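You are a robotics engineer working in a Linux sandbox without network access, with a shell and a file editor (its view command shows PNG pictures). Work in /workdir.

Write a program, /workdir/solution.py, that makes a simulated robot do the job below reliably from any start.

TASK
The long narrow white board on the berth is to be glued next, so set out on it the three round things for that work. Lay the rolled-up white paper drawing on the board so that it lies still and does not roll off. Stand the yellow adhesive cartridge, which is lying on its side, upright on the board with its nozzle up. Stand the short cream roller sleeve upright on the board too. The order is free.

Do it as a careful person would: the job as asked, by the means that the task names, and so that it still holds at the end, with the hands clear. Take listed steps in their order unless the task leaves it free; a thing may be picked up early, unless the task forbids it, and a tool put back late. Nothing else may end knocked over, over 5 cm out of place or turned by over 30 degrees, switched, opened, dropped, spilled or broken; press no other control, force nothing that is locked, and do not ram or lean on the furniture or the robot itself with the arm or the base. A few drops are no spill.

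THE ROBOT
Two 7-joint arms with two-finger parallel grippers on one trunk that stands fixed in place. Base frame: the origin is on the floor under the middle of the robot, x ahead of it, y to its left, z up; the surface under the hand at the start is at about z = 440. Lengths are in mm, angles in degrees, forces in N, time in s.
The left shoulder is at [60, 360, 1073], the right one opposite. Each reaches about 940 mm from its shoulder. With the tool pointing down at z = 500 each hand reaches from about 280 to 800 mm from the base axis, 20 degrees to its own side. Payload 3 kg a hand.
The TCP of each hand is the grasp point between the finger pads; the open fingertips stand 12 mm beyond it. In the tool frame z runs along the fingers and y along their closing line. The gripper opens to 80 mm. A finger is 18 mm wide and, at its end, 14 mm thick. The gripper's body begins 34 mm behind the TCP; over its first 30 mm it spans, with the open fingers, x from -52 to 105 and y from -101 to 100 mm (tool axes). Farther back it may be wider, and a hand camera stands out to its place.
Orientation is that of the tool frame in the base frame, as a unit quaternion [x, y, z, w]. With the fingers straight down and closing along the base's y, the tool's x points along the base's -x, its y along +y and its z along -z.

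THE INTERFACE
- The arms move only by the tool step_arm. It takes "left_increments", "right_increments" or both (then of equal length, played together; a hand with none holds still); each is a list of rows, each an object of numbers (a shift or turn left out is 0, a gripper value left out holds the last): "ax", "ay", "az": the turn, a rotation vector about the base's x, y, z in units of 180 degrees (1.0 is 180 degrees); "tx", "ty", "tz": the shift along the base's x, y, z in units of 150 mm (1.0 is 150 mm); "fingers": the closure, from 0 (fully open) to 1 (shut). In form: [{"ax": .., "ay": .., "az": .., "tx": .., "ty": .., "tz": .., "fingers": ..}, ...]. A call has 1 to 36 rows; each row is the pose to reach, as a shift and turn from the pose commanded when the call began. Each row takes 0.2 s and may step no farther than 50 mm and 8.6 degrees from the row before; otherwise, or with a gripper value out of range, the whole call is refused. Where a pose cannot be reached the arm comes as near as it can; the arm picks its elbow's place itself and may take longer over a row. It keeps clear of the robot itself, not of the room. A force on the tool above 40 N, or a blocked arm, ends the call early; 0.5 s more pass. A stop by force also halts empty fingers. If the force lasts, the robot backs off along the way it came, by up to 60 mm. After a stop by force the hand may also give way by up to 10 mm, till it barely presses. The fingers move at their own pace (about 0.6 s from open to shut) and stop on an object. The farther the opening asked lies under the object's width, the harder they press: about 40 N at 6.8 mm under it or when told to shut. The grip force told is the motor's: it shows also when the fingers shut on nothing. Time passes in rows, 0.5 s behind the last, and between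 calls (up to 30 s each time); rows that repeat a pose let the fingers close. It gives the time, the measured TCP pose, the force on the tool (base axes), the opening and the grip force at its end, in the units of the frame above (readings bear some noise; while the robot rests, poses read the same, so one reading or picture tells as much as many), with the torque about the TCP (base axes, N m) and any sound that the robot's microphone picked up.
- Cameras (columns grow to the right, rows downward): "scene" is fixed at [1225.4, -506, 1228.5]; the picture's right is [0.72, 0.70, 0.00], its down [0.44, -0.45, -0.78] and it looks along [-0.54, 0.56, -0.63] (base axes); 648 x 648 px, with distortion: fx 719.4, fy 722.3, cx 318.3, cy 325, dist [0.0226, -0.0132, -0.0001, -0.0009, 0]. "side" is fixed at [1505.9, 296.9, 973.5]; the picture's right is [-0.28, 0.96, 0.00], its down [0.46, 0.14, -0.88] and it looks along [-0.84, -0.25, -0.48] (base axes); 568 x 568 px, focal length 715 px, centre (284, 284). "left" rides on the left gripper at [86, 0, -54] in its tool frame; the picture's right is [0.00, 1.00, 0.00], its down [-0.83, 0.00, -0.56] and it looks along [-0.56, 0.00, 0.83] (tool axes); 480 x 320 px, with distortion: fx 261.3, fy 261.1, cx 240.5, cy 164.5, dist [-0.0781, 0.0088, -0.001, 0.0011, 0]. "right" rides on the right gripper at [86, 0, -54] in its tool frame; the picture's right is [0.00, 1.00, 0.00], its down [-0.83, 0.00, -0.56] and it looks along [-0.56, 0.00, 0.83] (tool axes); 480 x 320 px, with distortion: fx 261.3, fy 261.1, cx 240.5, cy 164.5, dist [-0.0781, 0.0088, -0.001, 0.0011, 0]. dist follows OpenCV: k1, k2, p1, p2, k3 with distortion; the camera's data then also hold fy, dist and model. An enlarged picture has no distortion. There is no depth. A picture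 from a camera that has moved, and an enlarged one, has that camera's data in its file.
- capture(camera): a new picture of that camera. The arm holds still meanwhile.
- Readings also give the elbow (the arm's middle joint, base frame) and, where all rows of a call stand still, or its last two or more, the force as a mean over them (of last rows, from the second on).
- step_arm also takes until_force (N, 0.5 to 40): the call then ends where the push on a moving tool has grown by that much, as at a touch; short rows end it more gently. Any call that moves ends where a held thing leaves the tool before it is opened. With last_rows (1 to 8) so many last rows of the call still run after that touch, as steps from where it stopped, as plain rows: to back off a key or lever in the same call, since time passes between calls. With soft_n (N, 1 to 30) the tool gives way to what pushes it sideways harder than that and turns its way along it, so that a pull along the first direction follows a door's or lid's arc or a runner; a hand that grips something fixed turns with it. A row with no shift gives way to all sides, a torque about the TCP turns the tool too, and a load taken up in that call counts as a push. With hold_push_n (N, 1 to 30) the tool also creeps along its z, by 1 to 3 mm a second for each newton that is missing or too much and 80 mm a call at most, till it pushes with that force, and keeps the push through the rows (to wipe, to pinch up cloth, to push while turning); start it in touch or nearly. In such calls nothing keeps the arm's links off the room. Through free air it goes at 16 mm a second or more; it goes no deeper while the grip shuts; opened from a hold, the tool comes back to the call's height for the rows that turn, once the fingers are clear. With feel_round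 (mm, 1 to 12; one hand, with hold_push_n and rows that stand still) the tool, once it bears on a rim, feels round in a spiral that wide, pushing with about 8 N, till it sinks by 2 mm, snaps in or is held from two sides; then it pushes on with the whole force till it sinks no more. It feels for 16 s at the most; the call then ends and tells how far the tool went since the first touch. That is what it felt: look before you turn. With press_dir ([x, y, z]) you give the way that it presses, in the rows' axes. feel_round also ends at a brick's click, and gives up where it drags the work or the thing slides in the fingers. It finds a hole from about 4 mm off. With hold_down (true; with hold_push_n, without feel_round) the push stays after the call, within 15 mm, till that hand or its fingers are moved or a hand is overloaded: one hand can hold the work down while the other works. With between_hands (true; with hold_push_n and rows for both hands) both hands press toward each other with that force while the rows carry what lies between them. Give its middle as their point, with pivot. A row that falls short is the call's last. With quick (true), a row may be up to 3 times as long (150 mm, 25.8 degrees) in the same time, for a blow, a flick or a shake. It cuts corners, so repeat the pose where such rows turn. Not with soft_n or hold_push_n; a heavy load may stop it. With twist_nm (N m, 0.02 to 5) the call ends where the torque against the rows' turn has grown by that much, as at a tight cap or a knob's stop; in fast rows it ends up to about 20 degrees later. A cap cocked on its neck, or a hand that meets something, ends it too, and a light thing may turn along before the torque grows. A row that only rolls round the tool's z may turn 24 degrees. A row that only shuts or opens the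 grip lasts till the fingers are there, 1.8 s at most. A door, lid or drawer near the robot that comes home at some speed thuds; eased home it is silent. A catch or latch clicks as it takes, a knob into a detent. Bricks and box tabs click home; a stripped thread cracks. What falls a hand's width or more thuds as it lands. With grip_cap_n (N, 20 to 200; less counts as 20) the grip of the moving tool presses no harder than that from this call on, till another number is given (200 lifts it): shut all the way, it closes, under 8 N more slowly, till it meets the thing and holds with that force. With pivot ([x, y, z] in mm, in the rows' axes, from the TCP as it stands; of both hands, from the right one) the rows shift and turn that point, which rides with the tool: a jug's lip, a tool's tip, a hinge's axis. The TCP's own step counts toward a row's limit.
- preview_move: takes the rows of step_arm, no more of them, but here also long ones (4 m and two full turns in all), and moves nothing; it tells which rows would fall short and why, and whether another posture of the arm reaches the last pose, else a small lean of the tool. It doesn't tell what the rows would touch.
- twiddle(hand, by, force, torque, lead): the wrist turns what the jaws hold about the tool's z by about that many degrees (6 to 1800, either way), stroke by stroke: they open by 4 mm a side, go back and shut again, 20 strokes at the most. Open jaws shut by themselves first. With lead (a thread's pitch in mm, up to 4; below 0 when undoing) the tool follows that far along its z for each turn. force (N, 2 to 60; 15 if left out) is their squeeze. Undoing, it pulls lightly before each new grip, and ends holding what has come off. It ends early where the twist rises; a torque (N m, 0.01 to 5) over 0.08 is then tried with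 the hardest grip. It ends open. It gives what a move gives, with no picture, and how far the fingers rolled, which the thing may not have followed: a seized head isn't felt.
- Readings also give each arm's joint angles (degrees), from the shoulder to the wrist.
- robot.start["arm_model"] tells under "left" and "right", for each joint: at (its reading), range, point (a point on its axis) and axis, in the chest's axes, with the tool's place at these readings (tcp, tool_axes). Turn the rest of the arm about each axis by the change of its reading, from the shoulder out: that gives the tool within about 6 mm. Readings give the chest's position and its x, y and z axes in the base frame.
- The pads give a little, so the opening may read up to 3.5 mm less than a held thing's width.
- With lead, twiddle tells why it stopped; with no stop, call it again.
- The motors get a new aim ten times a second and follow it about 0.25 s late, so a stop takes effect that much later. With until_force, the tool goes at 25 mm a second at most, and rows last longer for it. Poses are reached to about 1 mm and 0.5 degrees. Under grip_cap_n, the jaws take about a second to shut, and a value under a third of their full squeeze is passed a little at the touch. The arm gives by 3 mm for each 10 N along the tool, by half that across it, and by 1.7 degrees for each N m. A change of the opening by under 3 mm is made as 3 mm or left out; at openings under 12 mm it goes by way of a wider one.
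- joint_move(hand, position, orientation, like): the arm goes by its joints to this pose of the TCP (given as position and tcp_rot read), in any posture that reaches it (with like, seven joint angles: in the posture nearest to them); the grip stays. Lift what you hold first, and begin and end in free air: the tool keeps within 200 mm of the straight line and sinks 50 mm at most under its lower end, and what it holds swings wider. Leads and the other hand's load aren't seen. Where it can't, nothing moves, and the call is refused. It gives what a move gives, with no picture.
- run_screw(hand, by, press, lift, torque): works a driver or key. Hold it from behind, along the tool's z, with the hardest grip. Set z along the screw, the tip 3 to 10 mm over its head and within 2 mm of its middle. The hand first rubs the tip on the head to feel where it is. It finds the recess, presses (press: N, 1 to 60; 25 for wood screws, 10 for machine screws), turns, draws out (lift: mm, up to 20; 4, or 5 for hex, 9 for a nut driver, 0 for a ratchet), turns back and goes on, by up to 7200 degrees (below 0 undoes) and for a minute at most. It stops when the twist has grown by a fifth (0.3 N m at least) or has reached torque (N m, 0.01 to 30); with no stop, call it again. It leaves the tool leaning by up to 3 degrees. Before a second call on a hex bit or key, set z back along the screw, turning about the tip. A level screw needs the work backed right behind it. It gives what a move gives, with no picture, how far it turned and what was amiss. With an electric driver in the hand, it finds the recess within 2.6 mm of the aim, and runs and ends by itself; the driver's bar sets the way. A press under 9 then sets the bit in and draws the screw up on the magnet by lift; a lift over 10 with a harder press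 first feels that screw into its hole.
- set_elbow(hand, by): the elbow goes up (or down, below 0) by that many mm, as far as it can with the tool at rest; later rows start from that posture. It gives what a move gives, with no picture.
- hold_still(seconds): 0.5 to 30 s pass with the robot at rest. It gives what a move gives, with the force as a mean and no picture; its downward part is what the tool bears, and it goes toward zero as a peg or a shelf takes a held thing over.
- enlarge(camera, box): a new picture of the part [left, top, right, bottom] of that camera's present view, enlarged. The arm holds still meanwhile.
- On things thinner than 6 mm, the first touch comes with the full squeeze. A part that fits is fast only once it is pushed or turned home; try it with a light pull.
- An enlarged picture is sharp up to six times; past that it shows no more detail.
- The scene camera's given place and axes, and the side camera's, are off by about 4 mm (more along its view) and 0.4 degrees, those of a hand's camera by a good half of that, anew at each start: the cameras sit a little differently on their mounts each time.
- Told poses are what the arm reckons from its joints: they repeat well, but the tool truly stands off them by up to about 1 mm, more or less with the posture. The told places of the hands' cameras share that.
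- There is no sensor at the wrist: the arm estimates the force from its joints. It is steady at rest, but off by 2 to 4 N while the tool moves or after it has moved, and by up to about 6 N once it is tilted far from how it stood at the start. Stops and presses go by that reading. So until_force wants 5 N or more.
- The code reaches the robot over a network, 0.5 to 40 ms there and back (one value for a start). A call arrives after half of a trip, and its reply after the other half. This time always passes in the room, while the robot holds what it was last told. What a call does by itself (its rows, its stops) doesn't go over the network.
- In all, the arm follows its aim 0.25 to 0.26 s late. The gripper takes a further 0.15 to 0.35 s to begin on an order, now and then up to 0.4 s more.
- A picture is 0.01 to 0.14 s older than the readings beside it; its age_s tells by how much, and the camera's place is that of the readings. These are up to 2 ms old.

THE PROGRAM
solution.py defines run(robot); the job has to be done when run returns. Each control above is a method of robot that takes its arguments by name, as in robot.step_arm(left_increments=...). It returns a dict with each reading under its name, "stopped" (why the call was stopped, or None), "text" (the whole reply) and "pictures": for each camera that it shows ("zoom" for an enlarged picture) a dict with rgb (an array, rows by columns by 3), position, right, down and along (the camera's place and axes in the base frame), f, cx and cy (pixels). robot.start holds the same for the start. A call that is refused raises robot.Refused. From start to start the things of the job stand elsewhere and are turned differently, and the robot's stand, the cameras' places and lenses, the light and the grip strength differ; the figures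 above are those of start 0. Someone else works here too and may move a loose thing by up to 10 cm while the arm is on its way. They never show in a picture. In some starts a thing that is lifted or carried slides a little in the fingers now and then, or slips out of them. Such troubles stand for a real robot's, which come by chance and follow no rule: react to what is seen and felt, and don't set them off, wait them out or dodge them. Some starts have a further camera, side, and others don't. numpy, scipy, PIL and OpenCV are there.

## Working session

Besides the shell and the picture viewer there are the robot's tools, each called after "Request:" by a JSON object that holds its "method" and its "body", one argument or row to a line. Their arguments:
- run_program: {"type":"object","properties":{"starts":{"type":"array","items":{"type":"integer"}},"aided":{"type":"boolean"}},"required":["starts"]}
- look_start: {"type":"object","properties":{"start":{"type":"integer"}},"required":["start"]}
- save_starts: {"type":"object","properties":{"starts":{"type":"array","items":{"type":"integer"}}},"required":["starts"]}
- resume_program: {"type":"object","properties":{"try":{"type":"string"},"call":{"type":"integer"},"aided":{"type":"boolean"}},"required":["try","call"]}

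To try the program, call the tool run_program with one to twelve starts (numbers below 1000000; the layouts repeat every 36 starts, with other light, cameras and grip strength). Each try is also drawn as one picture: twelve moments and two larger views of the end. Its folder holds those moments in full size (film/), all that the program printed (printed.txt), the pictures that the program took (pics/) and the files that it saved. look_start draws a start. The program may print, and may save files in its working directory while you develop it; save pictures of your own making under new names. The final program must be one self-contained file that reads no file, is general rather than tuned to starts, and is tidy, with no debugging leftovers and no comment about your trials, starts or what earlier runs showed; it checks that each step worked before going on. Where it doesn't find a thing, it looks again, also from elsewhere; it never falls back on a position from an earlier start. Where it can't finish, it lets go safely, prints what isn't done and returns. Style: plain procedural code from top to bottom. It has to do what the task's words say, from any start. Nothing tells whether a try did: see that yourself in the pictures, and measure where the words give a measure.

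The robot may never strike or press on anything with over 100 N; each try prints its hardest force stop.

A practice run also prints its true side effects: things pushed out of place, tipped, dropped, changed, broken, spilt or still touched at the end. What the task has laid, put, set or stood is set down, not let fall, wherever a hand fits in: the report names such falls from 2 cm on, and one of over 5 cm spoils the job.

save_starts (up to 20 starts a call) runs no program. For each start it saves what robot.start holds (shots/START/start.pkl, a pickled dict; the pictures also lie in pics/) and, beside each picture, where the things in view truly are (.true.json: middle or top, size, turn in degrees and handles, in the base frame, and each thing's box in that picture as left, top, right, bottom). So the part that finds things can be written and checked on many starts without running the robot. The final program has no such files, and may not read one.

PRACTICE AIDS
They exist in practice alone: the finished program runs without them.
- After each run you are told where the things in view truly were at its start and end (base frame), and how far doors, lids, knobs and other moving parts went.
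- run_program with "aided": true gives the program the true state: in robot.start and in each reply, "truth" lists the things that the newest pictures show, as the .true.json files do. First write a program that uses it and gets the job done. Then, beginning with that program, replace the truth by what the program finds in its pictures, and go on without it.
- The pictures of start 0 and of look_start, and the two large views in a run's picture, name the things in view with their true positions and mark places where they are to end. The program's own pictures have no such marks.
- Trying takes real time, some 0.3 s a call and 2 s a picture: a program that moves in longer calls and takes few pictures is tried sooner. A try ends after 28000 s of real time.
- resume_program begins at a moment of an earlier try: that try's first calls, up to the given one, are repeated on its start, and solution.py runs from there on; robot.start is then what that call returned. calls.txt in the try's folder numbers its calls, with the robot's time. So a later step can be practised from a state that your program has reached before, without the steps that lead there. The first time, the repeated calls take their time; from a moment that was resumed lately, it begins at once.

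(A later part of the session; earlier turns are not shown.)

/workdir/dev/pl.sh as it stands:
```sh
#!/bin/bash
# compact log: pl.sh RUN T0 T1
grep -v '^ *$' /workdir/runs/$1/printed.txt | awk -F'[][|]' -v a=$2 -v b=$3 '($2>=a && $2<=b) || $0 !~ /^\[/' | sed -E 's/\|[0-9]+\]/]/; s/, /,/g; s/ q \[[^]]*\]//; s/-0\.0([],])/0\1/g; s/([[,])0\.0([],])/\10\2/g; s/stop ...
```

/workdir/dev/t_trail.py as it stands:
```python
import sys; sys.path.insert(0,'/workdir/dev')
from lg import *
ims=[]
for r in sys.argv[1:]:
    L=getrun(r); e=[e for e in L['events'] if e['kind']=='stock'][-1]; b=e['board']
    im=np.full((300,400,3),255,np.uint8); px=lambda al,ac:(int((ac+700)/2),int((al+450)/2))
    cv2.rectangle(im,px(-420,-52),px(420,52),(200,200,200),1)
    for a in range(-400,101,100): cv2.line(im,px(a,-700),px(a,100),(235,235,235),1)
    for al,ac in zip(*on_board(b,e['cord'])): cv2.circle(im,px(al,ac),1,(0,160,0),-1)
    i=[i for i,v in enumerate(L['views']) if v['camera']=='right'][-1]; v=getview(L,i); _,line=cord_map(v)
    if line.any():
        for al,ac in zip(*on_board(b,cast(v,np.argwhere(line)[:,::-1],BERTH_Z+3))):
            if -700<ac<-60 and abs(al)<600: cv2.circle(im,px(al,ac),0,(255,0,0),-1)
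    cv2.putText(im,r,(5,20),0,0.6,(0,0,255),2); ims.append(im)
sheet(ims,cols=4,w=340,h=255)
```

Request:
{"method": "run_program", "body": {
  "starts": [193,145,147,146,149,151,154,163]
}}

```text
start 193: the simulator could not run this start; take another

start 145: the program ran to its end; ended at 185 s after 84 calls; force stops 0; side effects: none; picture: runs/034_start145/film.png
truly, at the start (base frame, mm): roller sleeve middle [666.0, -184.0, 490.0], turned -94.0 degrees; lining board middle [650.0, 136.0, 473.0], turned -86.0 degrees; rolled joinery drawing middle [331.0, -252.0, 456.0], turned -22.0 degrees; bonding adhesive cartridge middle [488.0, -30.0, 463.0], turned -108.0 degrees; work light cord middle [594.0, 23.0, 800.0]; lining board middle [670.0, 148.0, 451.0], turned -88.0 degrees; oak wedge middle [560.0, 340.0, 454.0], turned -103.0 degrees; work light plug middle [350.0, -500.0, 482.0], turned 0.0 degrees; parts crate middle [430.0, 395.0, 502.0], turned -87.0 degrees; brass hinge middle [560.0, 455.0, 447.0], turned -79.0 degrees; dust cloth middle [750.0, -551.0, 441.0], its own corners [[616.0, -347.0, 441.0], [578.0, -708.0, 441.0], [876.0, -748.0, 441.0], [913.0, -387.0, 442.0]], 100% lying open; bronze union middle [590.0, 505.0, 469.0], turned -90.0 degrees; oak wedge middle [390.0, 340.0, 454.0], turned -99.0 degrees
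truly, at the end (base frame, mm): roller sleeve middle [320.0, 142.0, 534.0], turned -95.0 degrees; lining board middle [650.0, 136.0, 473.0], turned -86.0 degrees; rolled joinery drawing middle [447.0, 103.0, 500.0], turned 4.0 degrees; bonding adhesive cartridge middle [264.0, 100.0, 600.0], turned 176.0 degrees; work light cord middle [550.0, 32.0, 794.0]

start 147: the program ran to its end; ended at 205 s after 91 calls; force stops 0; side effects: none; picture: runs/034_start147/film.png
truly, at the start (base frame, mm): roller sleeve middle [715.0, -151.0, 490.0], turned 90.0 degrees; lining board middle [700.0, 186.0, 473.0], turned -86.0 degrees; rolled joinery drawing middle [343.0, -271.0, 456.0], turned -73.0 degrees; bonding adhesive cartridge middle [538.0, 20.0, 463.0], turned -108.0 degrees; work light cord middle [609.0, 73.0, 795.0]; brass tee middle [533.0, 389.0, 459.0], turned -95.0 degrees; oak wedge middle [610.0, 390.0, 454.0], turned -103.0 degrees; parts crate middle [480.0, 445.0, 502.0], turned -87.0 degrees; lining board middle [720.0, 198.0, 451.0], turned -88.0 degrees; door catch middle [525.0, 505.0, 455.0], turned -99.0 degrees; brass hinge middle [610.0, 505.0, 447.0], turned -79.0 degrees; bronze union middle [640.0, 555.0, 469.0], turned -90.0 degrees; work light plug middle [400.0, -450.0, 482.0], turned 0.0 degrees; trim batten middle [262.0, 230.0, 449.0], turned -90.0 degrees; brass hinge middle [355.0, 505.0, 447.0], turned -102.0 degrees; small clamp middle [348.0, -14.0, 449.0], turned -80.0 degrees
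truly, at the end (base frame, mm): roller sleeve middle [384.0, 191.0, 534.0], turned 91.0 degrees; lining board middle [700.0, 186.0, 473.0], turned -86.0 degrees; rolled joinery drawing middle [502.0, 150.0, 500.0], turned -175.0 degrees; bonding adhesive cartridge middle [315.0, 148.0, 600.0], turned 175.0 degrees; work light cord middle [609.0, 73.0, 795.0]

start 146: the simulator could not run this start; take another

start 149: the program ran to its end; ended at 209 s after 93 calls; force stops 0; side effects: none; picture: runs/034_start149/film.png
truly, at the start (base frame, mm): roller sleeve middle [686.0, -179.0, 490.0], turned 137.0 degrees; lining board middle [650.0, 136.0, 473.0], turned -86.0 degrees; rolled joinery drawing middle [428.0, -394.0, 456.0], turned 95.0 degrees; bonding adhesive cartridge middle [488.0, -30.0, 463.0], turned -108.0 degrees; work light cord middle [585.0, 27.0, 798.0]; oak wedge middle [560.0, 340.0, 454.0], turned -103.0 degrees; lining board middle [670.0, 148.0, 451.0], turned -88.0 degrees; work light plug middle [350.0, -500.0, 482.0], turned 0.0 degrees; parts crate middle [430.0, 395.0, 502.0], turned -87.0 degrees; brass hinge middle [560.0, 455.0, 447.0], turned -79.0 degrees; bronze union middle [590.0, 505.0, 469.0], turned -90.0 degrees; small clamp middle [298.0, -64.0, 449.0], turned -80.0 degrees; door catch middle [475.0, 455.0, 455.0], turned -99.0 degrees; deck cleat middle [390.0, 455.0, 460.0], turned -87.0 degrees
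truly, at the end (base frame, mm): roller sleeve middle [321.0, 140.0, 534.0], turned 137.0 degrees; lining board middle [650.0, 136.0, 473.0], turned -86.0 degrees; rolled joinery drawing middle [440.0, 101.0, 500.0], turned -176.0 degrees; bonding adhesive cartridge middle [268.0, 98.0, 600.0], turned -154.0 degrees; work light cord middle [559.0, 29.0, 795.0]

start 151: the program ran to its end; ended at 219 s after 96 calls; force stops 0; side effects: none; picture: runs/034_start151/film.png
truly, at the start (base frame, mm): roller sleeve middle [719.0, -249.0, 490.0], turned -172.0 degrees; lining board middle [700.0, 136.0, 473.0], turned -86.0 degrees; rolled joinery drawing middle [511.0, -242.0, 456.0], turned 114.0 degrees; bonding adhesive cartridge middle [538.0, -30.0, 463.0], turned -108.0 degrees; work light cord middle [607.0, 44.0, 796.0]; lining board middle [720.0, 148.0, 451.0], turned -88.0 degrees; oak wedge middle [610.0, 340.0, 454.0], turned -103.0 degrees; brass tee middle [533.0, 339.0, 459.0], turned -95.0 degrees; parts crate middle [480.0, 395.0, 502.0], turned -87.0 degrees; work light plug middle [400.0, -500.0, 482.0], turned 0.0 degrees; brass hinge middle [610.0, 455.0, 447.0], turned -79.0 degrees; door catch middle [525.0, 455.0, 455.0], turned -99.0 degrees; bronze union middle [640.0, 505.0, 469.0], turned -90.0 degrees; trim batten middle [262.0, 180.0, 449.0], turned -90.0 degrees
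truly, at the end (base frame, mm): roller sleeve middle [373.0, 139.0, 534.0], turned -170.0 degrees; lining board middle [700.0, 136.0, 473.0], turned -86.0 degrees; rolled joinery drawing middle [480.0, 97.0, 500.0], turned 4.0 degrees; bonding adhesive cartridge middle [318.0, 96.0, 600.0], turned 165.0 degrees; work light cord middle [606.0, 46.0, 793.0]

start 154: the program ran to its end; ended at 202 s after 98 calls; force stops 0; side effects: none; picture: runs/034_start154/film.png
truly, at the start (base frame, mm): roller sleeve middle [712.0, -176.0, 490.0], turned -102.0 degrees; lining board middle [700.0, 86.0, 473.0], turned -86.0 degrees; rolled joinery drawing middle [364.0, -376.0, 456.0], turned -2.0 degrees; bonding adhesive cartridge middle [538.0, -80.0, 463.0], turned -108.0 degrees; work light cord middle [612.0, -26.0, 795.0]; brass tee middle [533.0, 289.0, 459.0], turned -95.0 degrees; oak wedge middle [610.0, 290.0, 454.0], turned -103.0 degrees; parts crate middle [480.0, 345.0, 502.0], turned -87.0 degrees; lining board middle [720.0, 98.0, 451.0], turned -88.0 degrees; oak wedge middle [440.0, 290.0, 454.0], turned -99.0 degrees; brass hinge middle [610.0, 405.0, 447.0], turned -79.0 degrees; door catch middle [525.0, 405.0, 455.0], turned -99.0 degrees; bronze union middle [640.0, 455.0, 469.0], turned -90.0 degrees; work light plug middle [400.0, -550.0, 482.0], turned 0.0 degrees; deck cleat middle [440.0, 405.0, 460.0], turned -87.0 degrees; brass elbow middle [360.0, 285.0, 460.0], turned -89.0 degrees
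truly, at the end (base frame, mm): roller sleeve middle [383.0, 89.0, 534.0], turned -101.0 degrees; lining board middle [700.0, 86.0, 473.0], turned -86.0 degrees; rolled joinery drawing middle [506.0, 47.0, 500.0], turned 4.0 degrees; bonding adhesive cartridge middle [318.0, 46.0, 600.0], turned 164.0 degrees; work light cord middle [608.0, -27.0, 795.0]

start 163: the program ran to its end; ended at 255 s after 117 calls; force stops 0; side effects: none; picture: runs/034_start163/film.png
truly, at the start (base frame, mm): roller sleeve middle [676.0, 17.0, 490.0], turned 177.0 degrees; lining board middle [650.0, 136.0, 473.0], turned -86.0 degrees; rolled joinery drawing middle [361.0, -295.0, 456.0], turned 158.0 degrees; bonding adhesive cartridge middle [488.0, -30.0, 463.0], turned -108.0 degrees; work light cord middle [571.0, 25.0, 796.0]; lining board middle [670.0, 148.0, 451.0], turned -87.0 degrees; oak wedge middle [560.0, 340.0, 454.0], turned -103.0 degrees; brass tee middle [483.0, 339.0, 459.0], turned -95.0 degrees; parts crate middle [430.0, 395.0, 502.0], turned -87.0 degrees; small clamp middle [298.0, -64.0, 449.0], turned -80.0 degrees; brass hinge middle [560.0, 455.0, 447.0], turned -79.0 degrees; door catch middle [475.0, 455.0, 455.0], turned -99.0 degrees; bronze union middle [590.0, 505.0, 469.0], turned -90.0 degrees; deck cleat middle [390.0, 455.0, 460.0], turned -87.0 degrees; work light plug middle [350.0, -500.0, 482.0], turned 0.0 degrees
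truly, at the end (base frame, mm): roller sleeve middle [337.0, 138.0, 534.0], turned -78.0 degrees; lining board middle [650.0, 136.0, 473.0], turned -86.0 degrees; rolled joinery drawing middle [451.0, 101.0, 500.0], turned -176.0 degrees; bonding adhesive cartridge middle [280.0, 98.0, 600.0], turned -166.0 degrees; work light cord middle [550.0, 31.0, 794.0]
```

```bash
cd /workdir; for s in 145 147 149 151 154 163; do echo == $s; grep -E "shed|caught|nudge|LOST|lost" runs/034_start$s/printed.txt | cut -c1-160; done; python3 dev/t_trail.py 034_start145 034_start147 034_start149 034_start151 034_start154 034_start163
```

```text
== 145
== 147
== 149
[146|366] shed True [434, -497, 456] [0.39, 0.92, 0.0]
== 151
[161|545] shed True [554, -321, 465] [0.42, 0.91, 0.0]
== 154
== 163
```

View /workdir/runs/034_start145/film.png

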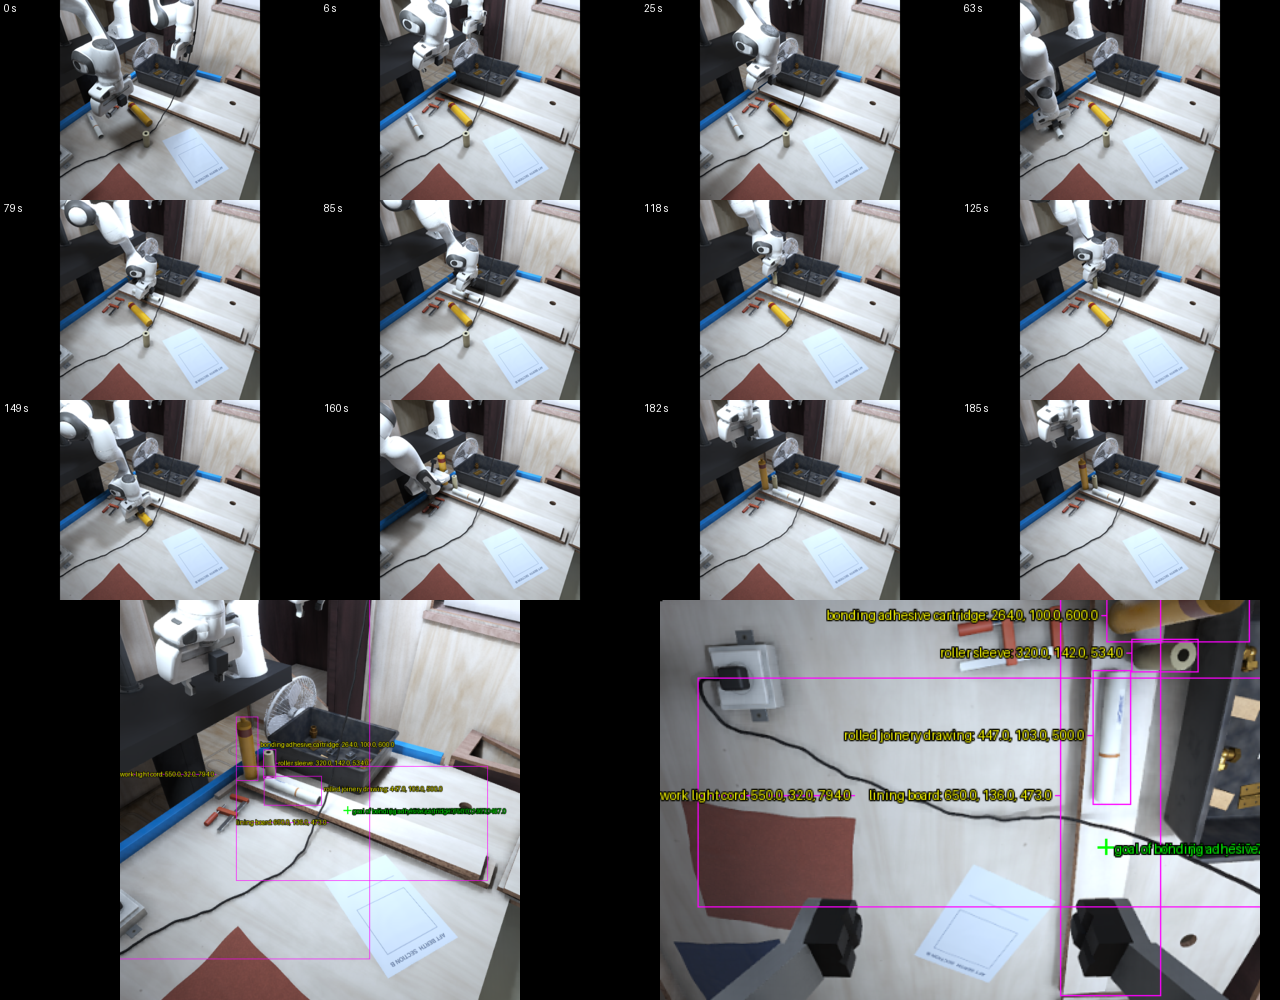

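View /workdir/out/a.png

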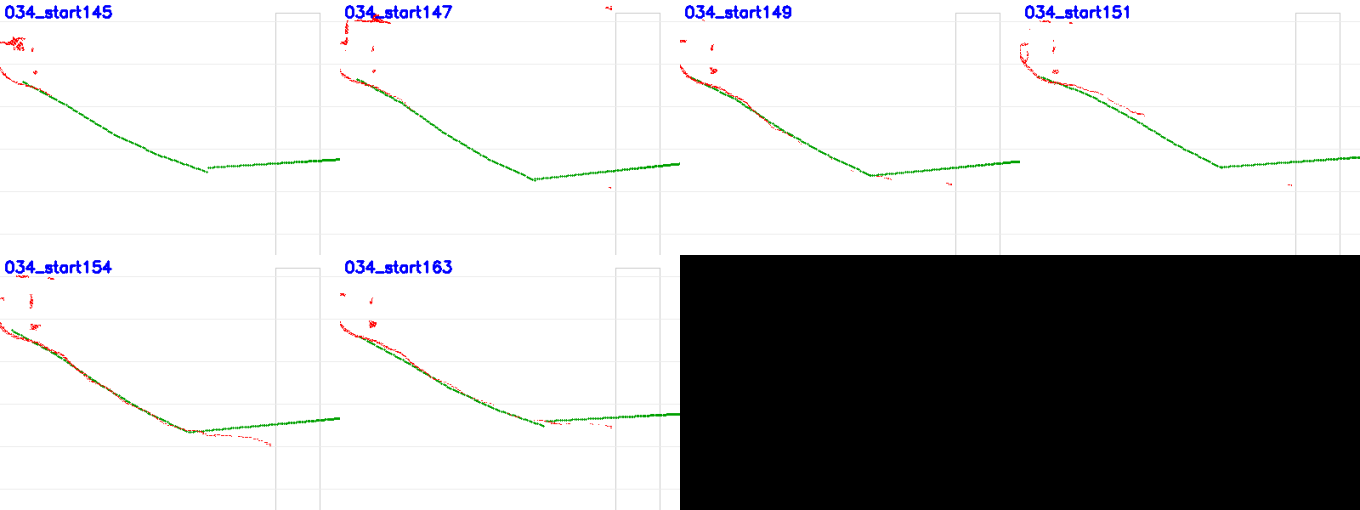

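```bash
cd /workdir; dev/pl.sh 034_start163 25 260 150 | grep -v "route" | head -120
```

```text
[26] send r 7 [448,-84,761] z [0,0,-1.0] e1 w 79.9 g 0 F [0,-1,2] 
[26] BOARD board_ [655,138,484] ax[1.0,0.07,0] m0.72
[26] loc roll v2 _ [360,-295,458] ax[-0.92,0.38,0.02] m0.66 
[26] loc slee v2 ^ [679,20,490] ax[0,0.0,1.0] m0.87 
[26] loc cart v2 _ [491,-29,464] ax[-0.95,0.31,0] m0.74 
[26] stock True board_ [655,138,484] ax[1.0,0.07,0] m0.72
[26] BOARD board_ [652,138,484] ax[1.0,0.07,0] m0.74
[26] loc roll v2 _ [361,-296,457] ax[-0.92,0.38,0.01] m0.69 
[26] loc slee v2 ^ [678,19,490] ax[0,0.0,1.0] m0.94 
[26] loc cart v2 _ [491,-29,464] ax[-0.95,0.32,0] m0.80 
[26] stock True board_ [652,138,484] ax[1.0,0.07,0] m0.74
[26] cord [[441,-532,443],[609,-82,443],[580,150,610]] {'scene': [-3,-1,1],'side': [10,-3,-4]}
[26] grasps roll [('r',1.23,[0,0,2],[-0.2,0.1,-1.0],[-0.9,0.4,0.2]),('r',1.77,[-20,0,2],[0,0,-1.0],[0.9,-0.4,0])]
[59] send r 10 [383,-305,586] z [-0.2,0.1,-1.0] e1 w 54.0 g 0 F [1,0,1] 
[59] loc roll v10 _ [360,-292,456] ax[-0.93,0.37,0] m0.81 
[61] send r 6 [370,-296,518] z [-0.2,0.1,-1.0] e1 w 54.0 g 0 F [-2,-1,2] 
[61] loc roll v11 _ [360,-291,456] ax[-0.93,0.37,0] m0.69 
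[64] send r 13 [360,-292,458] z [-0.2,0.1,-1.0] e1 w 54.0 g 0 F [0,2,2] 
[67] send r 3 [360,-292,458] z [-0.2,0.1,-1.0] e0 w 30.4 g 18 F [0,2,2] 
[68] send r 6 [359,-292,489] z [-0.2,0.1,-1.0] e8 w 21.1 g 0 F [1,0,-1] STOP5: the held thing left the tool; the commanded pose is now the
[71] send r 3 [360,-292,489] z [-0.2,0.1,-1.0] e0 w 54.4 g 0 F [1,0,-1] 
[73] send r 6 [370,-295,558] z [-0.2,0.1,-1.0] e1 w 54.4 g 0 F [-2,0,-2] 
[75] loc roll v12 _ [362,-289,456] ax[-0.93,0.37,0] m0.75 
[75] loc slee v12 ^ [680,18,490] ax[0,0.0,1.0] m0.91 
[75] loc cart v12 _ [491,-27,464] ax[-0.95,0.32,0.01] m0.82 
[75] grasps roll [('r',1.18,[0,0,2],[-0.2,0.1,-1.0],[-0.9,0.4,0.2]),('r',1.58,[0,0,2],[0.2,-0.1,-1.0],[0.9,-0.4,0.2])]
[83] send r 1 [383,-299,586] z [-0.2,0.1,-1.0] e2 w 54.4 g 0 F [1,1,-1] 
[83] loc roll v16 _ [361,-290,456] ax[-0.93,0.37,0] m0.81 
[85] send r 6 [371,-292,517] z [-0.2,0.1,-1.0] e1 w 54.4 g 0 F [2,4,4] 
[85] loc roll v17 _ [362,-289,456] ax[-0.92,0.38,0] m0.69 
[88] send r 12 [362,-290,458] z [-0.2,0.1,-1.0] e1 w 54.4 g 0 F [0,3,0] 
[91] send r 3 [362,-290,458] z [-0.2,0.1,-1.0] e0 w 30.2 g 18 F [0,3,0] 
[92] send r 6 [363,-289,498] z [-0.2,0.1,-1.0] e1 w 30.2 g 18 F [0,4,0] 
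[92] placings [(1.08,-206,[-0.2,0,-1.0],[-1.0,-0.1,0.2]),(1.29,-206,[0.2,0,-1.0],[1.0,0.1,0.2])]
[100] send r 20 [449,100,543] z [-0.2,0,-1.0] e1 w 30.2 g 19 F [-1,2,1] 
[102] send r 3 [448,100,520] z [-0.2,0,-1.0] e1 w 30.2 g 18 F [-2,2,0] 
[104] send r 13 [449,101,502] z [-0.2,0,-1.0] e14 w 30.2 g 18 F [-1,2,2] STOP9: force
[106] send r 3 [449,101,502] z [-0.2,0,-1.0] e0 w 37.3 g 0 F [-1,3,0] 
[108] send r 3 [449,101,502] z [-0.2,0,-1.0] e0 w 54.4 g 0 F [-1,3,0] 
[109] send r 6 [461,102,571] z [-0.2,0,-1.0] e1 w 54.4 g 0 F [-1,2,1] 
[111] loc roll v20 _ [456,103,500] ax[-1.0,-0.08,0] m0.54 
[111] loc slee v20 ^ [680,16,490] ax[0,0.0,1.0] m0.90 
[111] loc cart v20 _ [488,-31,465] ax[-0.95,0.3,-0.02] m0.79 
[111] grasps sleeve [('l',1.62,[5,0,32],[0.2,0,-1.0],[-1.0,0,-0.2]),('r',1.67,[5,0,32],[0.2,0,-1.0],[-1.0,-0.2,-0.2])]
[129] send r 15 [420,-141,950] z [-0.2,0,-1.0] e1 w 54.4 g 0 F [-2,2,0] 
[135] send l 18 [657,16,651] z [0.2,0,-1.0] e1 w 58.0 g 0 F [0,1,3] 
[135] loc slee v24 ^ [680,18,490] ax[0,0.0,1.0] m0.89 
[138] send l 6 [669,19,580] z [0.2,0,-1.0] e2 w 58.0 g 0 F [-1,0,2] 
[138] loc slee v25 ^ [679,18,490] ax[0,0.0,1.0] m0.86 
[141] send l 12 [679,17,522] z [0.2,0,-1.0] e1 w 58.0 g 0 F [-1,0,2] 
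[144] send l 3 [679,17,523] z [0.2,0,-1.0] e0 w 21.8 g 20 F [-1,0,3] 
[146] send l 6 [679,18,562] z [0.2,0,-1.0] e0 w 21.2 g 19 F [0,0,1] 
[146] placings [(1.41,-316,[-0.1,0.2,-1.0],[0.3,-0.9,-0.2]),(1.44,-316,[-0.1,-0.1,-1.0],[0.6,0.8,-0.2])]
[154] send l 23 [429,103,654] z [0,0.1,-1.0] e0 w 21.2 g 19 F [0,0,1] 
[159] send l 23 [336,142,606] z [-0.1,0.2,-1.0] e0 w 21.2 g 19 F [-1,0,1] 
[161] send l 3 [335,142,590] z [-0.1,0.2,-1.0] e1 w 21.2 g 18 F [-1,1,0] 
[164] send l 16 [336,142,568] z [-0.1,0.2,-1.0] e16 w 21.2 g 18 F [-1,0,1] STOP11: force
[166] send l 3 [336,142,568] z [-0.1,0.2,-1.0] e0 w 41.2 g 0 F [-1,0,1] 
[167] send l 3 [336,142,568] z [-0.1,0.2,-1.0] e0 w 58.1 g 0 F [-1,0,1] 
[169] send l 6 [339,131,637] z [-0.1,0.2,-1.0] e1 w 58.1 g 0 F [-1,0,1] 
[171] loc roll v28 _ [450,108,501] ax[-0.99,-0.1,0.01] m0.60 
[171] loc slee v28 ^ [336,140,534] ax[0,0.0,1.0] m0.80 
[171] loc cart v28 _ [489,-28,464] ax[-0.95,0.32,0] m0.79 
[182] send l 18 [358,226,800] z [0,0.4,-0.9] e1 w 58.1 g 0 F [-2,1,0] 
[186] send l 18 [370,329,1001] z [-0.2,0,-1.0] e1 w 58.1 g 0 F [0,0,-1] 
[186] grasps cartridge [('r',1.26,[-15,0,2],[0.1,0.2,-1.0],[-0.9,0.3,0]),('r',1.85,[15,0,2],[0.1,0.2,-1.0],[0.9,-0.3,0])]
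[192] send r 12 [467,-45,594] z [0.1,0.2,-1.0] e1 w 69.3 g 0 F [-1,0,0] 
[192] loc cart v32 _ [486,-28,464] ax[-0.95,0.32,0] m0.85 
[194] send r 6 [469,-33,524] z [0.1,0.2,-1.0] e1 w 69.3 g 0 F [1,3,0] 
[194] loc cart v33 _ [487,-29,464] ax[-0.95,0.32,0] m0.83 
[197] send r 12 [472,-24,466] z [0.1,0.2,-1.0] e1 w 69.3 g 0 F [-1,0,3] 
[199] send r 3 [473,-24,466] z [0.1,0.2,-1.0] e0 w 47.3 g 41 F [-1,-1,2] 
[201] send r 6 [472,-24,506] z [0.1,0.2,-1.0] e0 w 0.0 g 30 F [0,0,0] STOP6: the held thing left the tool; the commanded pose is now the
[202] send r 3 [472,-24,506] z [0.1,0.2,-1.0] e0 w 68.8 g 0 F [0,0,0] 
[204] send r 6 [469,-35,574] z [0.1,0.2,-1.0] e0 w 68.8 g 0 F [1,1,2] 
[206] loc roll v34 _ [447,114,506] ax[-0.99,-0.1,0.06] m0.53 
[206] loc slee v34 ^ [341,136,534] ax[0,0.0,1.0] m0.73 
[206] loc cart v34 _ [491,-27,464] ax[-0.94,0.33,-0.01] m0.80 
[206] grasps cartridge [('r',1.14,[-15,0,2],[0.1,0.2,-1.0],[-0.9,0.3,0]),('r',1.79,[15,0,2],[0.1,0.2,-1.0],[0.9,-0.3,0])]
[213] send r 1 [468,-44,594] z [0.1,0.2,-1.0] e1 w 68.8 g 0 F [-2,1,1] 
[213] loc cart v38 _ [487,-26,464] ax[-0.94,0.33,-0.01] m0.85 
[216] send r 6 [469,-31,526] z [0.1,0.2,-1.0] e1 w 68.8 g 0 F [0,-1,2] 
[216] loc cart v39 _ [488,-27,464] ax[-0.95,0.32,0.01] m0.84 
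[219] send r 13 [473,-22,466] z [0.1,0.2,-1.0] e0 w 68.8 g 0 F [1,2,2] 
[221] send r 3 [473,-22,466] z [0.1,0.2,-1.0] e0 w 47.2 g 42 F [0,1,2] 
[223] send r 6 [473,-22,506] z [0,0.2,-1.0] e0 w 47.2 g 41 F [-3,2,-3] 
[223] hold [40] m0.57 [-13.5,0,2.7] ang 92.6
[223] placings [(0.86,-376,[-0.3,0.9,0],[0,0,1.0]),(3.03,-376,[-0.8,0.6,0],[0,0,1.0])]
[230] send r 22 [279,97,653] z [-0.3,0.9,-0.1] e1 w 47.2 g 41 F [-1,0,0] 
[230] hold [41] m0.71 [-20.1,0,3.5] ang 93.5
[232] send r 5 [280,97,634] z [-0.3,0.9,-0.1] e1 w 47.2 g 41 F [1,-2,-2] 
[234] send r 12 [279,98,623] z [-0.3,0.9,-0.1] e16 w 47.2 g 40 F [1,-2,-3] STOP7: force
[235] send r 7 [279,98,623] z [-0.3,0.9,-0.1] e17 w 47.2 g 41 F [1,-2,-3] STOP2: force
[235] hold [44] m0.65 [-19.7,0,3.9] ang 93.7
[237] send r 3 [279,99,623] z [-0.3,0.9,-0.1] e0 w 52.2 g 0 F [0,-2,1] 
[238] send r 3 [279,99,623] z [-0.3,0.9,-0.1] e0 w 69.1 g 0 F [0,-2,1] 
[240] send r 6 [302,32,627] z [-0.3,0.9,-0.1] e1 w 69.1 g 0 F [1,1,2] 
[242] loc roll v45 _ [456,103,503] ax[-1.0,-0.04,-0.03] m0.64 
[242] loc slee v45 ^ [339,139,534] ax[0,0.0,1.0] m0.67 
[242] loc cart v45 ^ [282,99,600] ax[0,0.0,1.0] m0.67 
[252] send r 16 [421,-140,950] z [-0.2,0,-1.0] e1 w 69.1 g 0 F [1,1,0] 
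[254] loc roll v49 _ [450,104,501] ax[-1.0,-0.07,-0.01] m0.63 
[254] loc slee v49 ^ [338,142,534] ax[0,0.0,1.0] m0.66 
[254] loc cart v49 ^ [283,100,600] ax[0,0.0,1.0] m0.71 
All three are set out.
```

```bash
cd /workdir; cp -r src out/src_034; cat src/a_base.py src/c_room.py
```

```text
"""Set out the paper roll, the roller sleeve and the adhesive cartridge on the white board.

The board, the things and what is in the way are found by fitting their shapes to the
pictures. Each pick and place is planned with a model of the arms, and each thing is set
down by touch and looked at afterwards. Lengths are in mm, angles in radians unless named.
"""
import itertools

import cv2
import numpy as np
from scipy import ndimage
from scipy.spatial.transform import Rotation

HANDS = ('right', 'left')
UP = np.array([0.0, 0.0, 1.0])
BERTH_Z, RAIL_HEIGHT = 440.0, 60.0
BOARD_LENGTH, BOARD_WIDTH, BOARD_THICKNESS = 840.0, 105.0, 22.0
BOARD_Z = BERTH_Z + 2 * BOARD_THICKNESS          # the board lies on a second one

# The things as cylinders, in the order of work: the lowest first, the tallest last.
# The cartridge's axis points to its nozzle, the roll's to the side of its rubber band.
SHAPES = {
    'roll': dict(radius=16.0, half=105.0, barrel=(-105.0, 105.0), band=22.0, stands=False),
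    'sleeve': dict(radius=18.0, half=50.0, barrel=(-50.0, 50.0), stands=True),
    'cartridge': dict(radius=23.5, half=116.0, barrel=(-116.0, 98.0), band=(59.5, 89.0), stands=True),
}
SQUEEZE = dict(roll=20, sleeve=20, cartridge=40)                           # N
HELD_WIDTH = dict(roll=(25, 36), sleeve=(12, 39), cartridge=(41, 52))      # the sleeve is foam and flattens
HOLD_DOUBT = dict(roll=16.0, sleeve=22.0, cartridge=12.0)                  # how far off a held thing may hang


# ---------------------------------------------------------------- small helpers

def unit(v):
    return v / np.maximum(np.linalg.norm(v, axis=-1, keepdims=True), 1e-9)


def dot(a, b):
    return np.sum(a * b, axis=-1)


def ramp(x, zero, one):
    return np.clip((x - zero) / (one - zero), 0.0, 1.0)


def lack(value, wanted):
    """Squared share by which a value stays under the wanted one."""
    return np.maximum(0.0, 1.0 - value / wanted) ** 2


def direction(yaw, pitch=0.0):
    yaw, pitch = np.broadcast_arrays(yaw, pitch)
    return np.stack([np.cos(yaw) * np.cos(pitch), np.sin(yaw) * np.cos(pitch), np.sin(pitch)], axis=-1)


def turn(vector):
    return Rotation.from_rotvec(vector).as_matrix()


def turn_between(start, end):
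    return Rotation.from_matrix(end @ np.swapaxes(start, -1, -2)).as_rotvec()


def tool_frame(yaw_deg, lean_deg):
    """The tool pointing down, leaned toward its camera's side and then turned about the vertical."""
    return Rotation.from_euler('ZY', [yaw_deg, lean_deg], degrees=True).as_matrix() @ np.diag([-1.0, 1.0, -1.0])


def minimise(cost, guess, spread, rounds=8, count=120):
    """Cross-entropy search; cost takes many parameter rows at once."""
    random = np.random.default_rng(0)
    best = mean = np.array(guess, float)
    spread = np.array(spread, float)
    for _ in range(rounds):
        trials = np.vstack([best, mean, mean + spread * random.standard_normal((count, len(mean)))])
        values = cost(trials)
        elite = trials[np.argsort(values)[:count // 8]]
        best, mean, spread = elite[0], elite.mean(axis=0), 0.3 * spread + 0.8 * elite.std(axis=0)
    return best, values.min()


# ---------------------------------------------------------------- model of the arms

# Balls (x, y, z, radius in the tool frame) that cover the gripper, its camera and the flange.
PALM_BALLS = np.array(
    [(x, y, -46, 12) for x in (-15, 15) for y in (-90, -60, -30, 0, 30, 60, 90)]
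    + [(0, y, -75, 32) for y in (-70, -25, 25, 70)]
    + [(-36, 0, -52, 17), (86, 0, -54, 20), (55, 0, -82, 12), (-5, -50, -122, 35), (-5, 50, -122, 35),
       (0, 0, -128, 48), (0, 0, -170, 48), (0, 0, -215, 52)], float)


def finger_balls(opening):
    return np.array([(x, side * (opening / 2 + y), z, radius) for side in (-1, 1)
                     for x, y, z, radius in ((-3, 7, 5, 7), (3, 7, 5, 7), (0, 10, -11, 10), (0, 13, -26, 13))], float)


def read_arm(start, hand):
    model = start['arm_model'][hand]
    origin, axes = np.array(start['chest position']), np.array(start['chest axes'])
    return dict(hand=hand, at=np.radians(model['at']), range=np.radians(model['range']),
                point=origin + np.array(model['point']) @ axes, axis=unit(np.array(model['axis']) @ axes),
                tcp=origin + np.array(model['tcp']) @ axes,
                tool=Rotation.from_matrix((np.array(model['tool_axes']) @ axes).T).as_matrix())


def forward(arm, joints):
    """Tool places, tool frames, joint points and joint axes for rows of joint angles."""
    frame, shift = np.eye(3)[None], np.zeros((len(joints), 3))
    points, axes = np.empty((2, len(joints), 7, 3))
    for i in range(7):
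        points[:, i], axes[:, i] = frame @ arm['point'][i] + shift, frame @ arm['axis'][i]
        cross = np.cross(np.eye(3), arm['axis'][i])
        angle = (joints[:, i] - arm['at'][i])[:, None, None]
        frame = frame @ (np.eye(3) + np.sin(angle) * cross + (1 - np.cos(angle)) * (cross @ cross))
        shift = points[:, i] - frame @ arm['point'][i]
    return frame @ arm['tcp'] + shift, frame @ arm['tool'], points, axes


def joint_step(arm, joints, place, frame, wish=0.0):
    """The least joint motion toward the poses, as the robot makes it, plus what it can of a wished one."""
    tcp, tool, points, axes = forward(arm, joints)
    slopes = np.concatenate([np.cross(axes, tcp[:, None] - points) / 300, axes], axis=2)
    error = np.concatenate([(place - tcp) / 300, turn_between(tool, frame)], axis=1)
    size = np.linalg.norm(error, axis=1, keepdims=True)
    wish = wish + np.zeros_like(joints)
    rest = error / np.maximum(1.0, size / 0.4) - np.einsum('nji,nj->ni', slopes, wish)
    square = np.swapaxes(slopes, 1, 2) @ slopes + (1e-4 + 0.05 * size[:, :, None] ** 2) * np.eye(6)
    return joints + wish + (slopes @ np.linalg.solve(square, rest[:, :, None]))[:, :, 0], 300 * size[:, 0]


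def arm_balls(arm, joints):
    """Balls that cover wrist and forearm, for rows of joint angles."""
    _, _, points, axes = forward(arm, joints)
    elbow, wrist = points[:, 3], points[:, 5]
    centres = [wrist + 30 * axes[:, 5], wrist - 30 * axes[:, 5]]
    centres += [wrist + share * (elbow - wrist) for share in (0.2, 0.4, 0.6, 0.8, 1.0)]
    return np.stack(centres, axis=1), np.array([58.0, 58.0, 72.0, 66.0, 66.0, 66.0, 75.0])


def place_balls(balls, place, frame):
    return place[..., None, :] + balls[:, :3] @ np.swapaxes(frame, -1, -2)


def pose_of(job, hand):
    reading = job['reading']
    return np.array(reading[hand + '_position']), Rotation.from_quat(reading[hand + '_tcp_rot']).as_matrix()


def joints_of(job, hand):
    return np.radians(job['reading'][hand + '_joint angles'])


def opening_of(job, hand):
    return job['reading'][hand + '_gripper_width']


def whole_arm_balls(job, hand):
    balls = np.vstack([PALM_BALLS, finger_balls(opening_of(job, hand))])
    centres, radii = arm_balls(job['arms'][hand], joints_of(job, hand)[None])
    return np.vstack([place_balls(balls, *pose_of(job, hand)), centres[0]]), np.r_[balls[:, 3], radii]


# ---------------------------------------------------------------- what is in the way

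GRID_CORNER, GRID_STEP, GRID_SHAPE = np.array([50.0, -750.0, BERTH_Z + 4]), 10.0, (105, 175, 70)


def cord_map(view):
    """Two maps: nearness to a thin dark line, and whether such a line could be seen there."""
    light, free = view['maps'][..., 2], view['maps'][..., 3]
    behind = cv2.morphologyEx(light, cv2.MORPH_CLOSE, np.ones((15, 15)))
    line = (behind - light > 0.55) & (light < -0.8) & (view['maps'][..., 0] < 0.15) & (free > 0)
    line &= ~ndimage.binary_dilation(ndimage.binary_erosion(line, np.ones((8, 8))), np.ones((17, 17)))
    distance = cv2.distanceTransform((~line).astype(np.uint8), cv2.DIST_L2, 3)
    return np.dstack([1 / (1 + (distance / 7) ** 2), ramp(behind, -1.1, -0.4) * free]).astype(np.float32), line


def cord_points(rows, lengths):
    """Points of cords that leave the berth at x, y toward a yaw and hang with a given radius of bend."""
    bend = np.abs(rows[:, 3:]) + 1e-3
    run, rise = bend * np.arcsinh(lengths / bend), np.hypot(bend, np.maximum(lengths, 0)) - bend
    foot = np.c_[rows[:, :2], np.full(len(rows), BERTH_Z + 3)]
    return foot[:, None] + run[..., None] * direction(rows[:, 2])[:, None] + rise[..., None] * UP


def trail_points(foot, yaw, rows, lengths):
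    """Points of cords that lie on the berth, from a foot on. A row holds a turn and five shifts to the side."""
    aside = rows[:, 1:] @ np.array([np.interp(lengths, np.linspace(0, lengths[-1], 5), one) for one in np.eye(5)])
    way = direction(yaw + rows[:, :1])
    return foot + lengths[:, None] * way + aside[..., None] * np.cross(UP, way)


def find_cord(board, views):
    """Points along a cord that hangs down across the board and trails on over the berth; none if none shows."""
    maps, lines = zip(*[cord_map(view) for view in views])

    def agreement(points):
        near, seen = np.stack([sample(view, points, image) for view, image in zip(views, maps)], axis=1)
        return ((near * seen).sum(axis=0) / (seen.sum(axis=0) + 1.5)) ** 2

    def cost(rows):
        points = cord_points(rows, np.linspace(0, 520, 27))
        along, across = on_board(board, points)
        crosses = (across[:, 0] * across[:, -1] < 0) & (np.abs(along).max(axis=1) < BOARD_LENGTH / 2)
        hanging = ramp(points[..., 2], BERTH_Z - 20, BERTH_Z + 50)
        return ramp(rows[:, 3], 240, 500) - crosses * (hanging * agreement(points)).mean(axis=1)

    feet = np.vstack([cast(view, np.argwhere(line)[::5, ::-1], BERTH_Z + 3) for view, line in zip(views, lines)
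                      if line.any()] + [np.array([[500.0, 0.0, BERTH_Z]])])
    feet = np.unique(np.round(feet[in_workspace(feet), :2] / 16), axis=0) * 16
    feet = feet[np.argsort(-agreement(np.c_[feet, np.full(len(feet), BERTH_Z + 3)]))[:200]]
    rows = np.array([(*foot, yaw, bend) for foot in feet
                     for yaw in np.radians(np.arange(0, 360, 10)) for bend in (120, 200)])
    values, fits = np.concatenate([cost(part) for part in np.array_split(rows, 10)]), []
    for _ in range(8):
        best = rows[np.argmin(values)]
        fits.append(minimise(cost, best, [15, 15, 0.1, 30], rounds=10))
        values[(np.linalg.norm(rows[:, :2] - best[:2], axis=1) < 40) & (np.cos(rows[:, 2] - best[2]) > 0.95)] = 0
    row, value = min(fits, key=lambda fit: fit[1])
    if value > -0.08:
        return np.zeros((0, 3))
    hanging = cord_points(row[None], np.arange(0, 1000, 5.0))[0]

    def trail_cost(rows):
        points = trail_points(hanging[0], row[2] + np.pi, rows, np.linspace(0, 480, 49))
        return (np.diff(rows[:, 1:], 2) ** 2).sum(axis=1) / 40000 - agreement(points).mean(axis=1)

    rows = np.array([[turned, shift, 0, 0, 0, 0] for turned in np.radians(np.arange(-70, 71, 2)) for shift in (-15, 0, 15)])
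    trail, _ = minimise(trail_cost, rows[np.argmin(trail_cost(rows))], [0.03] + [12] * 5, rounds=10)
    return np.vstack([trail_points(hanging[0], row[2] + np.pi, trail[None], np.arange(0, 481, 5.0))[0, ::-1], hanging])


def cord_crossing(job, centre, axis):
    """The point at which the cord on the berth may be caught in the roll, and its way there, from the plug; or None."""
    trail = job['cord'][job['cord'][:, 2] < BERTH_Z + 30] * [1, 1, 0] + centre[2] * UP
    gaps = thing_gap(dict(name='roll', centre=centre, axis=unit(axis * [1, 1, 0])), trail)
    if gaps.min(initial=np.inf) > 9:
        return None
    nearest, half = np.argmin(gaps), SHAPES['roll']['half']
    before, after = trail[np.clip([nearest - 25, nearest + 15], 0, len(trail) - 1)]
    return centre + np.clip(dot(trail[nearest] - centre, axis), -half, half) * axis, unit(after - before)


def clutter_map(view):
    """Two maps: too dark or too coloured for the bare berth, and seen."""
    s = np.moveaxis(view['maps'], 2, 0)
    odd = np.maximum(ramp(s[2], -0.8, -1.2), ramp(np.maximum(np.abs(s[0]), np.abs(s[1])), 0.22, 0.35))
    return np.dstack([cv2.dilate(odd, np.ones((5, 5))), s[3] * (1 - is_yellow(s))]).astype(np.float32)


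def in_rail(board, views, points):
    """Which points lie in or behind the low rail beyond the board's near end; it shows by the blue tape on its top."""
    def line(rows):
        normals = turn(rows[:, 1:] * UP) @ board['axis']
        return board['centre'] * [1, 1, 0] + (BERTH_Z + RAIL_HEIGHT) * UP - rows[:, :1] * normals, normals

    def cost(rows):
        middles, normals = (part[:, None] for part in line(rows))
        top = middles + np.linspace(-500, 500, 51)[:, None] * np.cross(UP, normals)
        tape, inside = (np.stack([sample(view, top + by * normals) for view in views], axis=1) for by in (-6, 6))
        seen = tape[3] * inside[3] * np.array([1.0 if view['camera'] in HANDS else 0.2 for view in views])[:, None, None]
        return -(seen * (is_blue(tape) - 0.7 * is_blue(inside))).sum(axis=(0, 2)) / (seen.sum(axis=(0, 2)) + 20)

    row, value = minimise(cost, [BOARD_LENGTH / 2 + 50, 0], [40, 0.1], count=200)
    middles, normals = line(row[None])
    return (dot(points - middles[0], normals[0]) < 0) & (points[..., 2] < BERTH_Z + RAIL_HEIGHT) & (value < -0.1)


def distance_grid(filled):
    if not filled.any():
        return np.full(GRID_SHAPE, 1000.0, np.float32)
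    return (ndimage.distance_transform_edt(~filled) * GRID_STEP).astype(np.float32)


def map_room(job, views):
    """Distance grids for the hanging cord and for whatever no picture shows to be bare berth.

    A cord that is caught in the roll will sag and swing once it is freed, so it is given more room.
    Clutter is taken to reach 70 mm up. The side of the board from which nothing is fetched
    gets no close look, so the hands keep 130 mm above all of it.
    """
    job['cord'], roll = find_cord(job['board'], views), job['things'].get('roll')
    job['caught'] = bool(roll and cord_crossing(job, roll['centre'], roll['axis']))
    play = [sag * UP + swing * job['board']['axis'] for sag in range(0, 101, 10) for swing in range(0, 41, 10)]
    cord = np.vstack([job['cord'] - shift for shift in play]) if job['caught'] else job['cord']
    cells = np.round((cord - GRID_CORNER) / GRID_STEP).astype(int)
    filled = np.zeros(GRID_SHAPE, bool)
    filled[tuple(cells[((cells >= 0) & (cells < GRID_SHAPE)).all(axis=1)].T)] = True
    job['cord grid'] = distance_grid(filled)

    points = GRID_CORNER + GRID_STEP * np.moveaxis(np.indices((*GRID_SHAPE[:2], 13), np.float32), 0, -1)
    odd, seen = np.stack([sample(view, points, clutter_map(view)) for view in views], axis=1)
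    clutter = ((odd * seen).sum(axis=0) > 0.75 * seen.sum(axis=0)) & (seen.sum(axis=0) > 1.5)
    along, across = on_board(job['board'], points)
    clutter &= (np.abs(along) > BOARD_LENGTH / 2 + 10) | (np.abs(across) > BOARD_WIDTH / 2 + 30)
    clutter &= (points[..., 2] < BERTH_Z + 70) & ndimage.maximum_filter(clutter[..., :3].any(axis=2), 3)[..., None]
    for pose in job['things'].values():
        clutter &= thing_gap(pose, points) > 14
    clutter[..., 2:] &= ndimage.binary_opening(clutter, np.ones((2, 2, 3)))[..., 2:]
    job['side'] = np.sign(sum(on_board(job['board'], pose['centre'])[1] for pose in job['things'].values()))
    filled = np.zeros(GRID_SHAPE, bool)
    filled[..., :13] = clutter | in_rail(job['board'], views, points) | (-job['side'] * across > BOARD_WIDTH / 2 + 68)
    job['clutter grid'] = distance_grid(filled)


def grid_gap(grid, points):
    cells = np.moveaxis((points - GRID_CORNER) / GRID_STEP, -1, 0)
    return ndimage.map_coordinates(grid, cells, order=1, mode='nearest') - 3


def box_gap(*beyond):
    """Distance to a box, from how far points lie beyond each pair of its faces."""
    return np.sqrt(sum(np.maximum(part, 0) ** 2 for part in beyond)) + np.minimum(np.maximum.reduce(beyond), 0)


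def ground_gap(board, points):
    along, across = on_board(board, points)
    return np.minimum(points[..., 2] - BERTH_Z, box_gap(np.abs(along) - BOARD_LENGTH / 2,
                                                        np.abs(across) - BOARD_WIDTH / 2, points[..., 2] - BOARD_Z))


def thing_gap(pose, points):
    offset, shape = points - pose['centre'], SHAPES[pose['name']]
    along = dot(offset, pose['axis'])
    return box_gap(np.abs(along) - shape['half'],
                   np.sqrt(np.maximum(dot(offset, offset) - along ** 2, 0)) - shape['radius'])


def robot_gap(hand, points):
    """Distance to the other arm, which waits at its rest, and to the plate that the arms stand on."""
    gap = box_gap(points[..., 0] - 170, np.abs(points[..., 1]) - 480, np.abs(points[..., 2] - 710) - 30)
    for height, radius in ((80, 110), (230, 80), (340, 80)):
        gap = np.minimum(gap, np.linalg.norm(points - REST[HANDS[hand == 'right']] - height * UP, axis=-1) - radius)
    return gap


def crowding(job, hand, centres, radii, skip=None):
    """A cost for sets of balls: 0 with room to spare, 1 to 5 at a touch. The thing named in skip is left out."""
    def worst(gaps, wanted):
        return lack((gaps - radii).min(axis=-1), wanted)

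    cost = 2 * worst(grid_gap(job['cord grid'], centres), 35) + 1.5 * worst(grid_gap(job['clutter grid'], centres), 26)
    for name, pose in job['things'].items():
        if name != skip:
            gaps = thing_gap(pose, centres)
            cost += 3 * worst(gaps, 35) + 2 * worst(gaps, 14)
    return cost + 2 * worst(robot_gap(hand, centres), 40)
```

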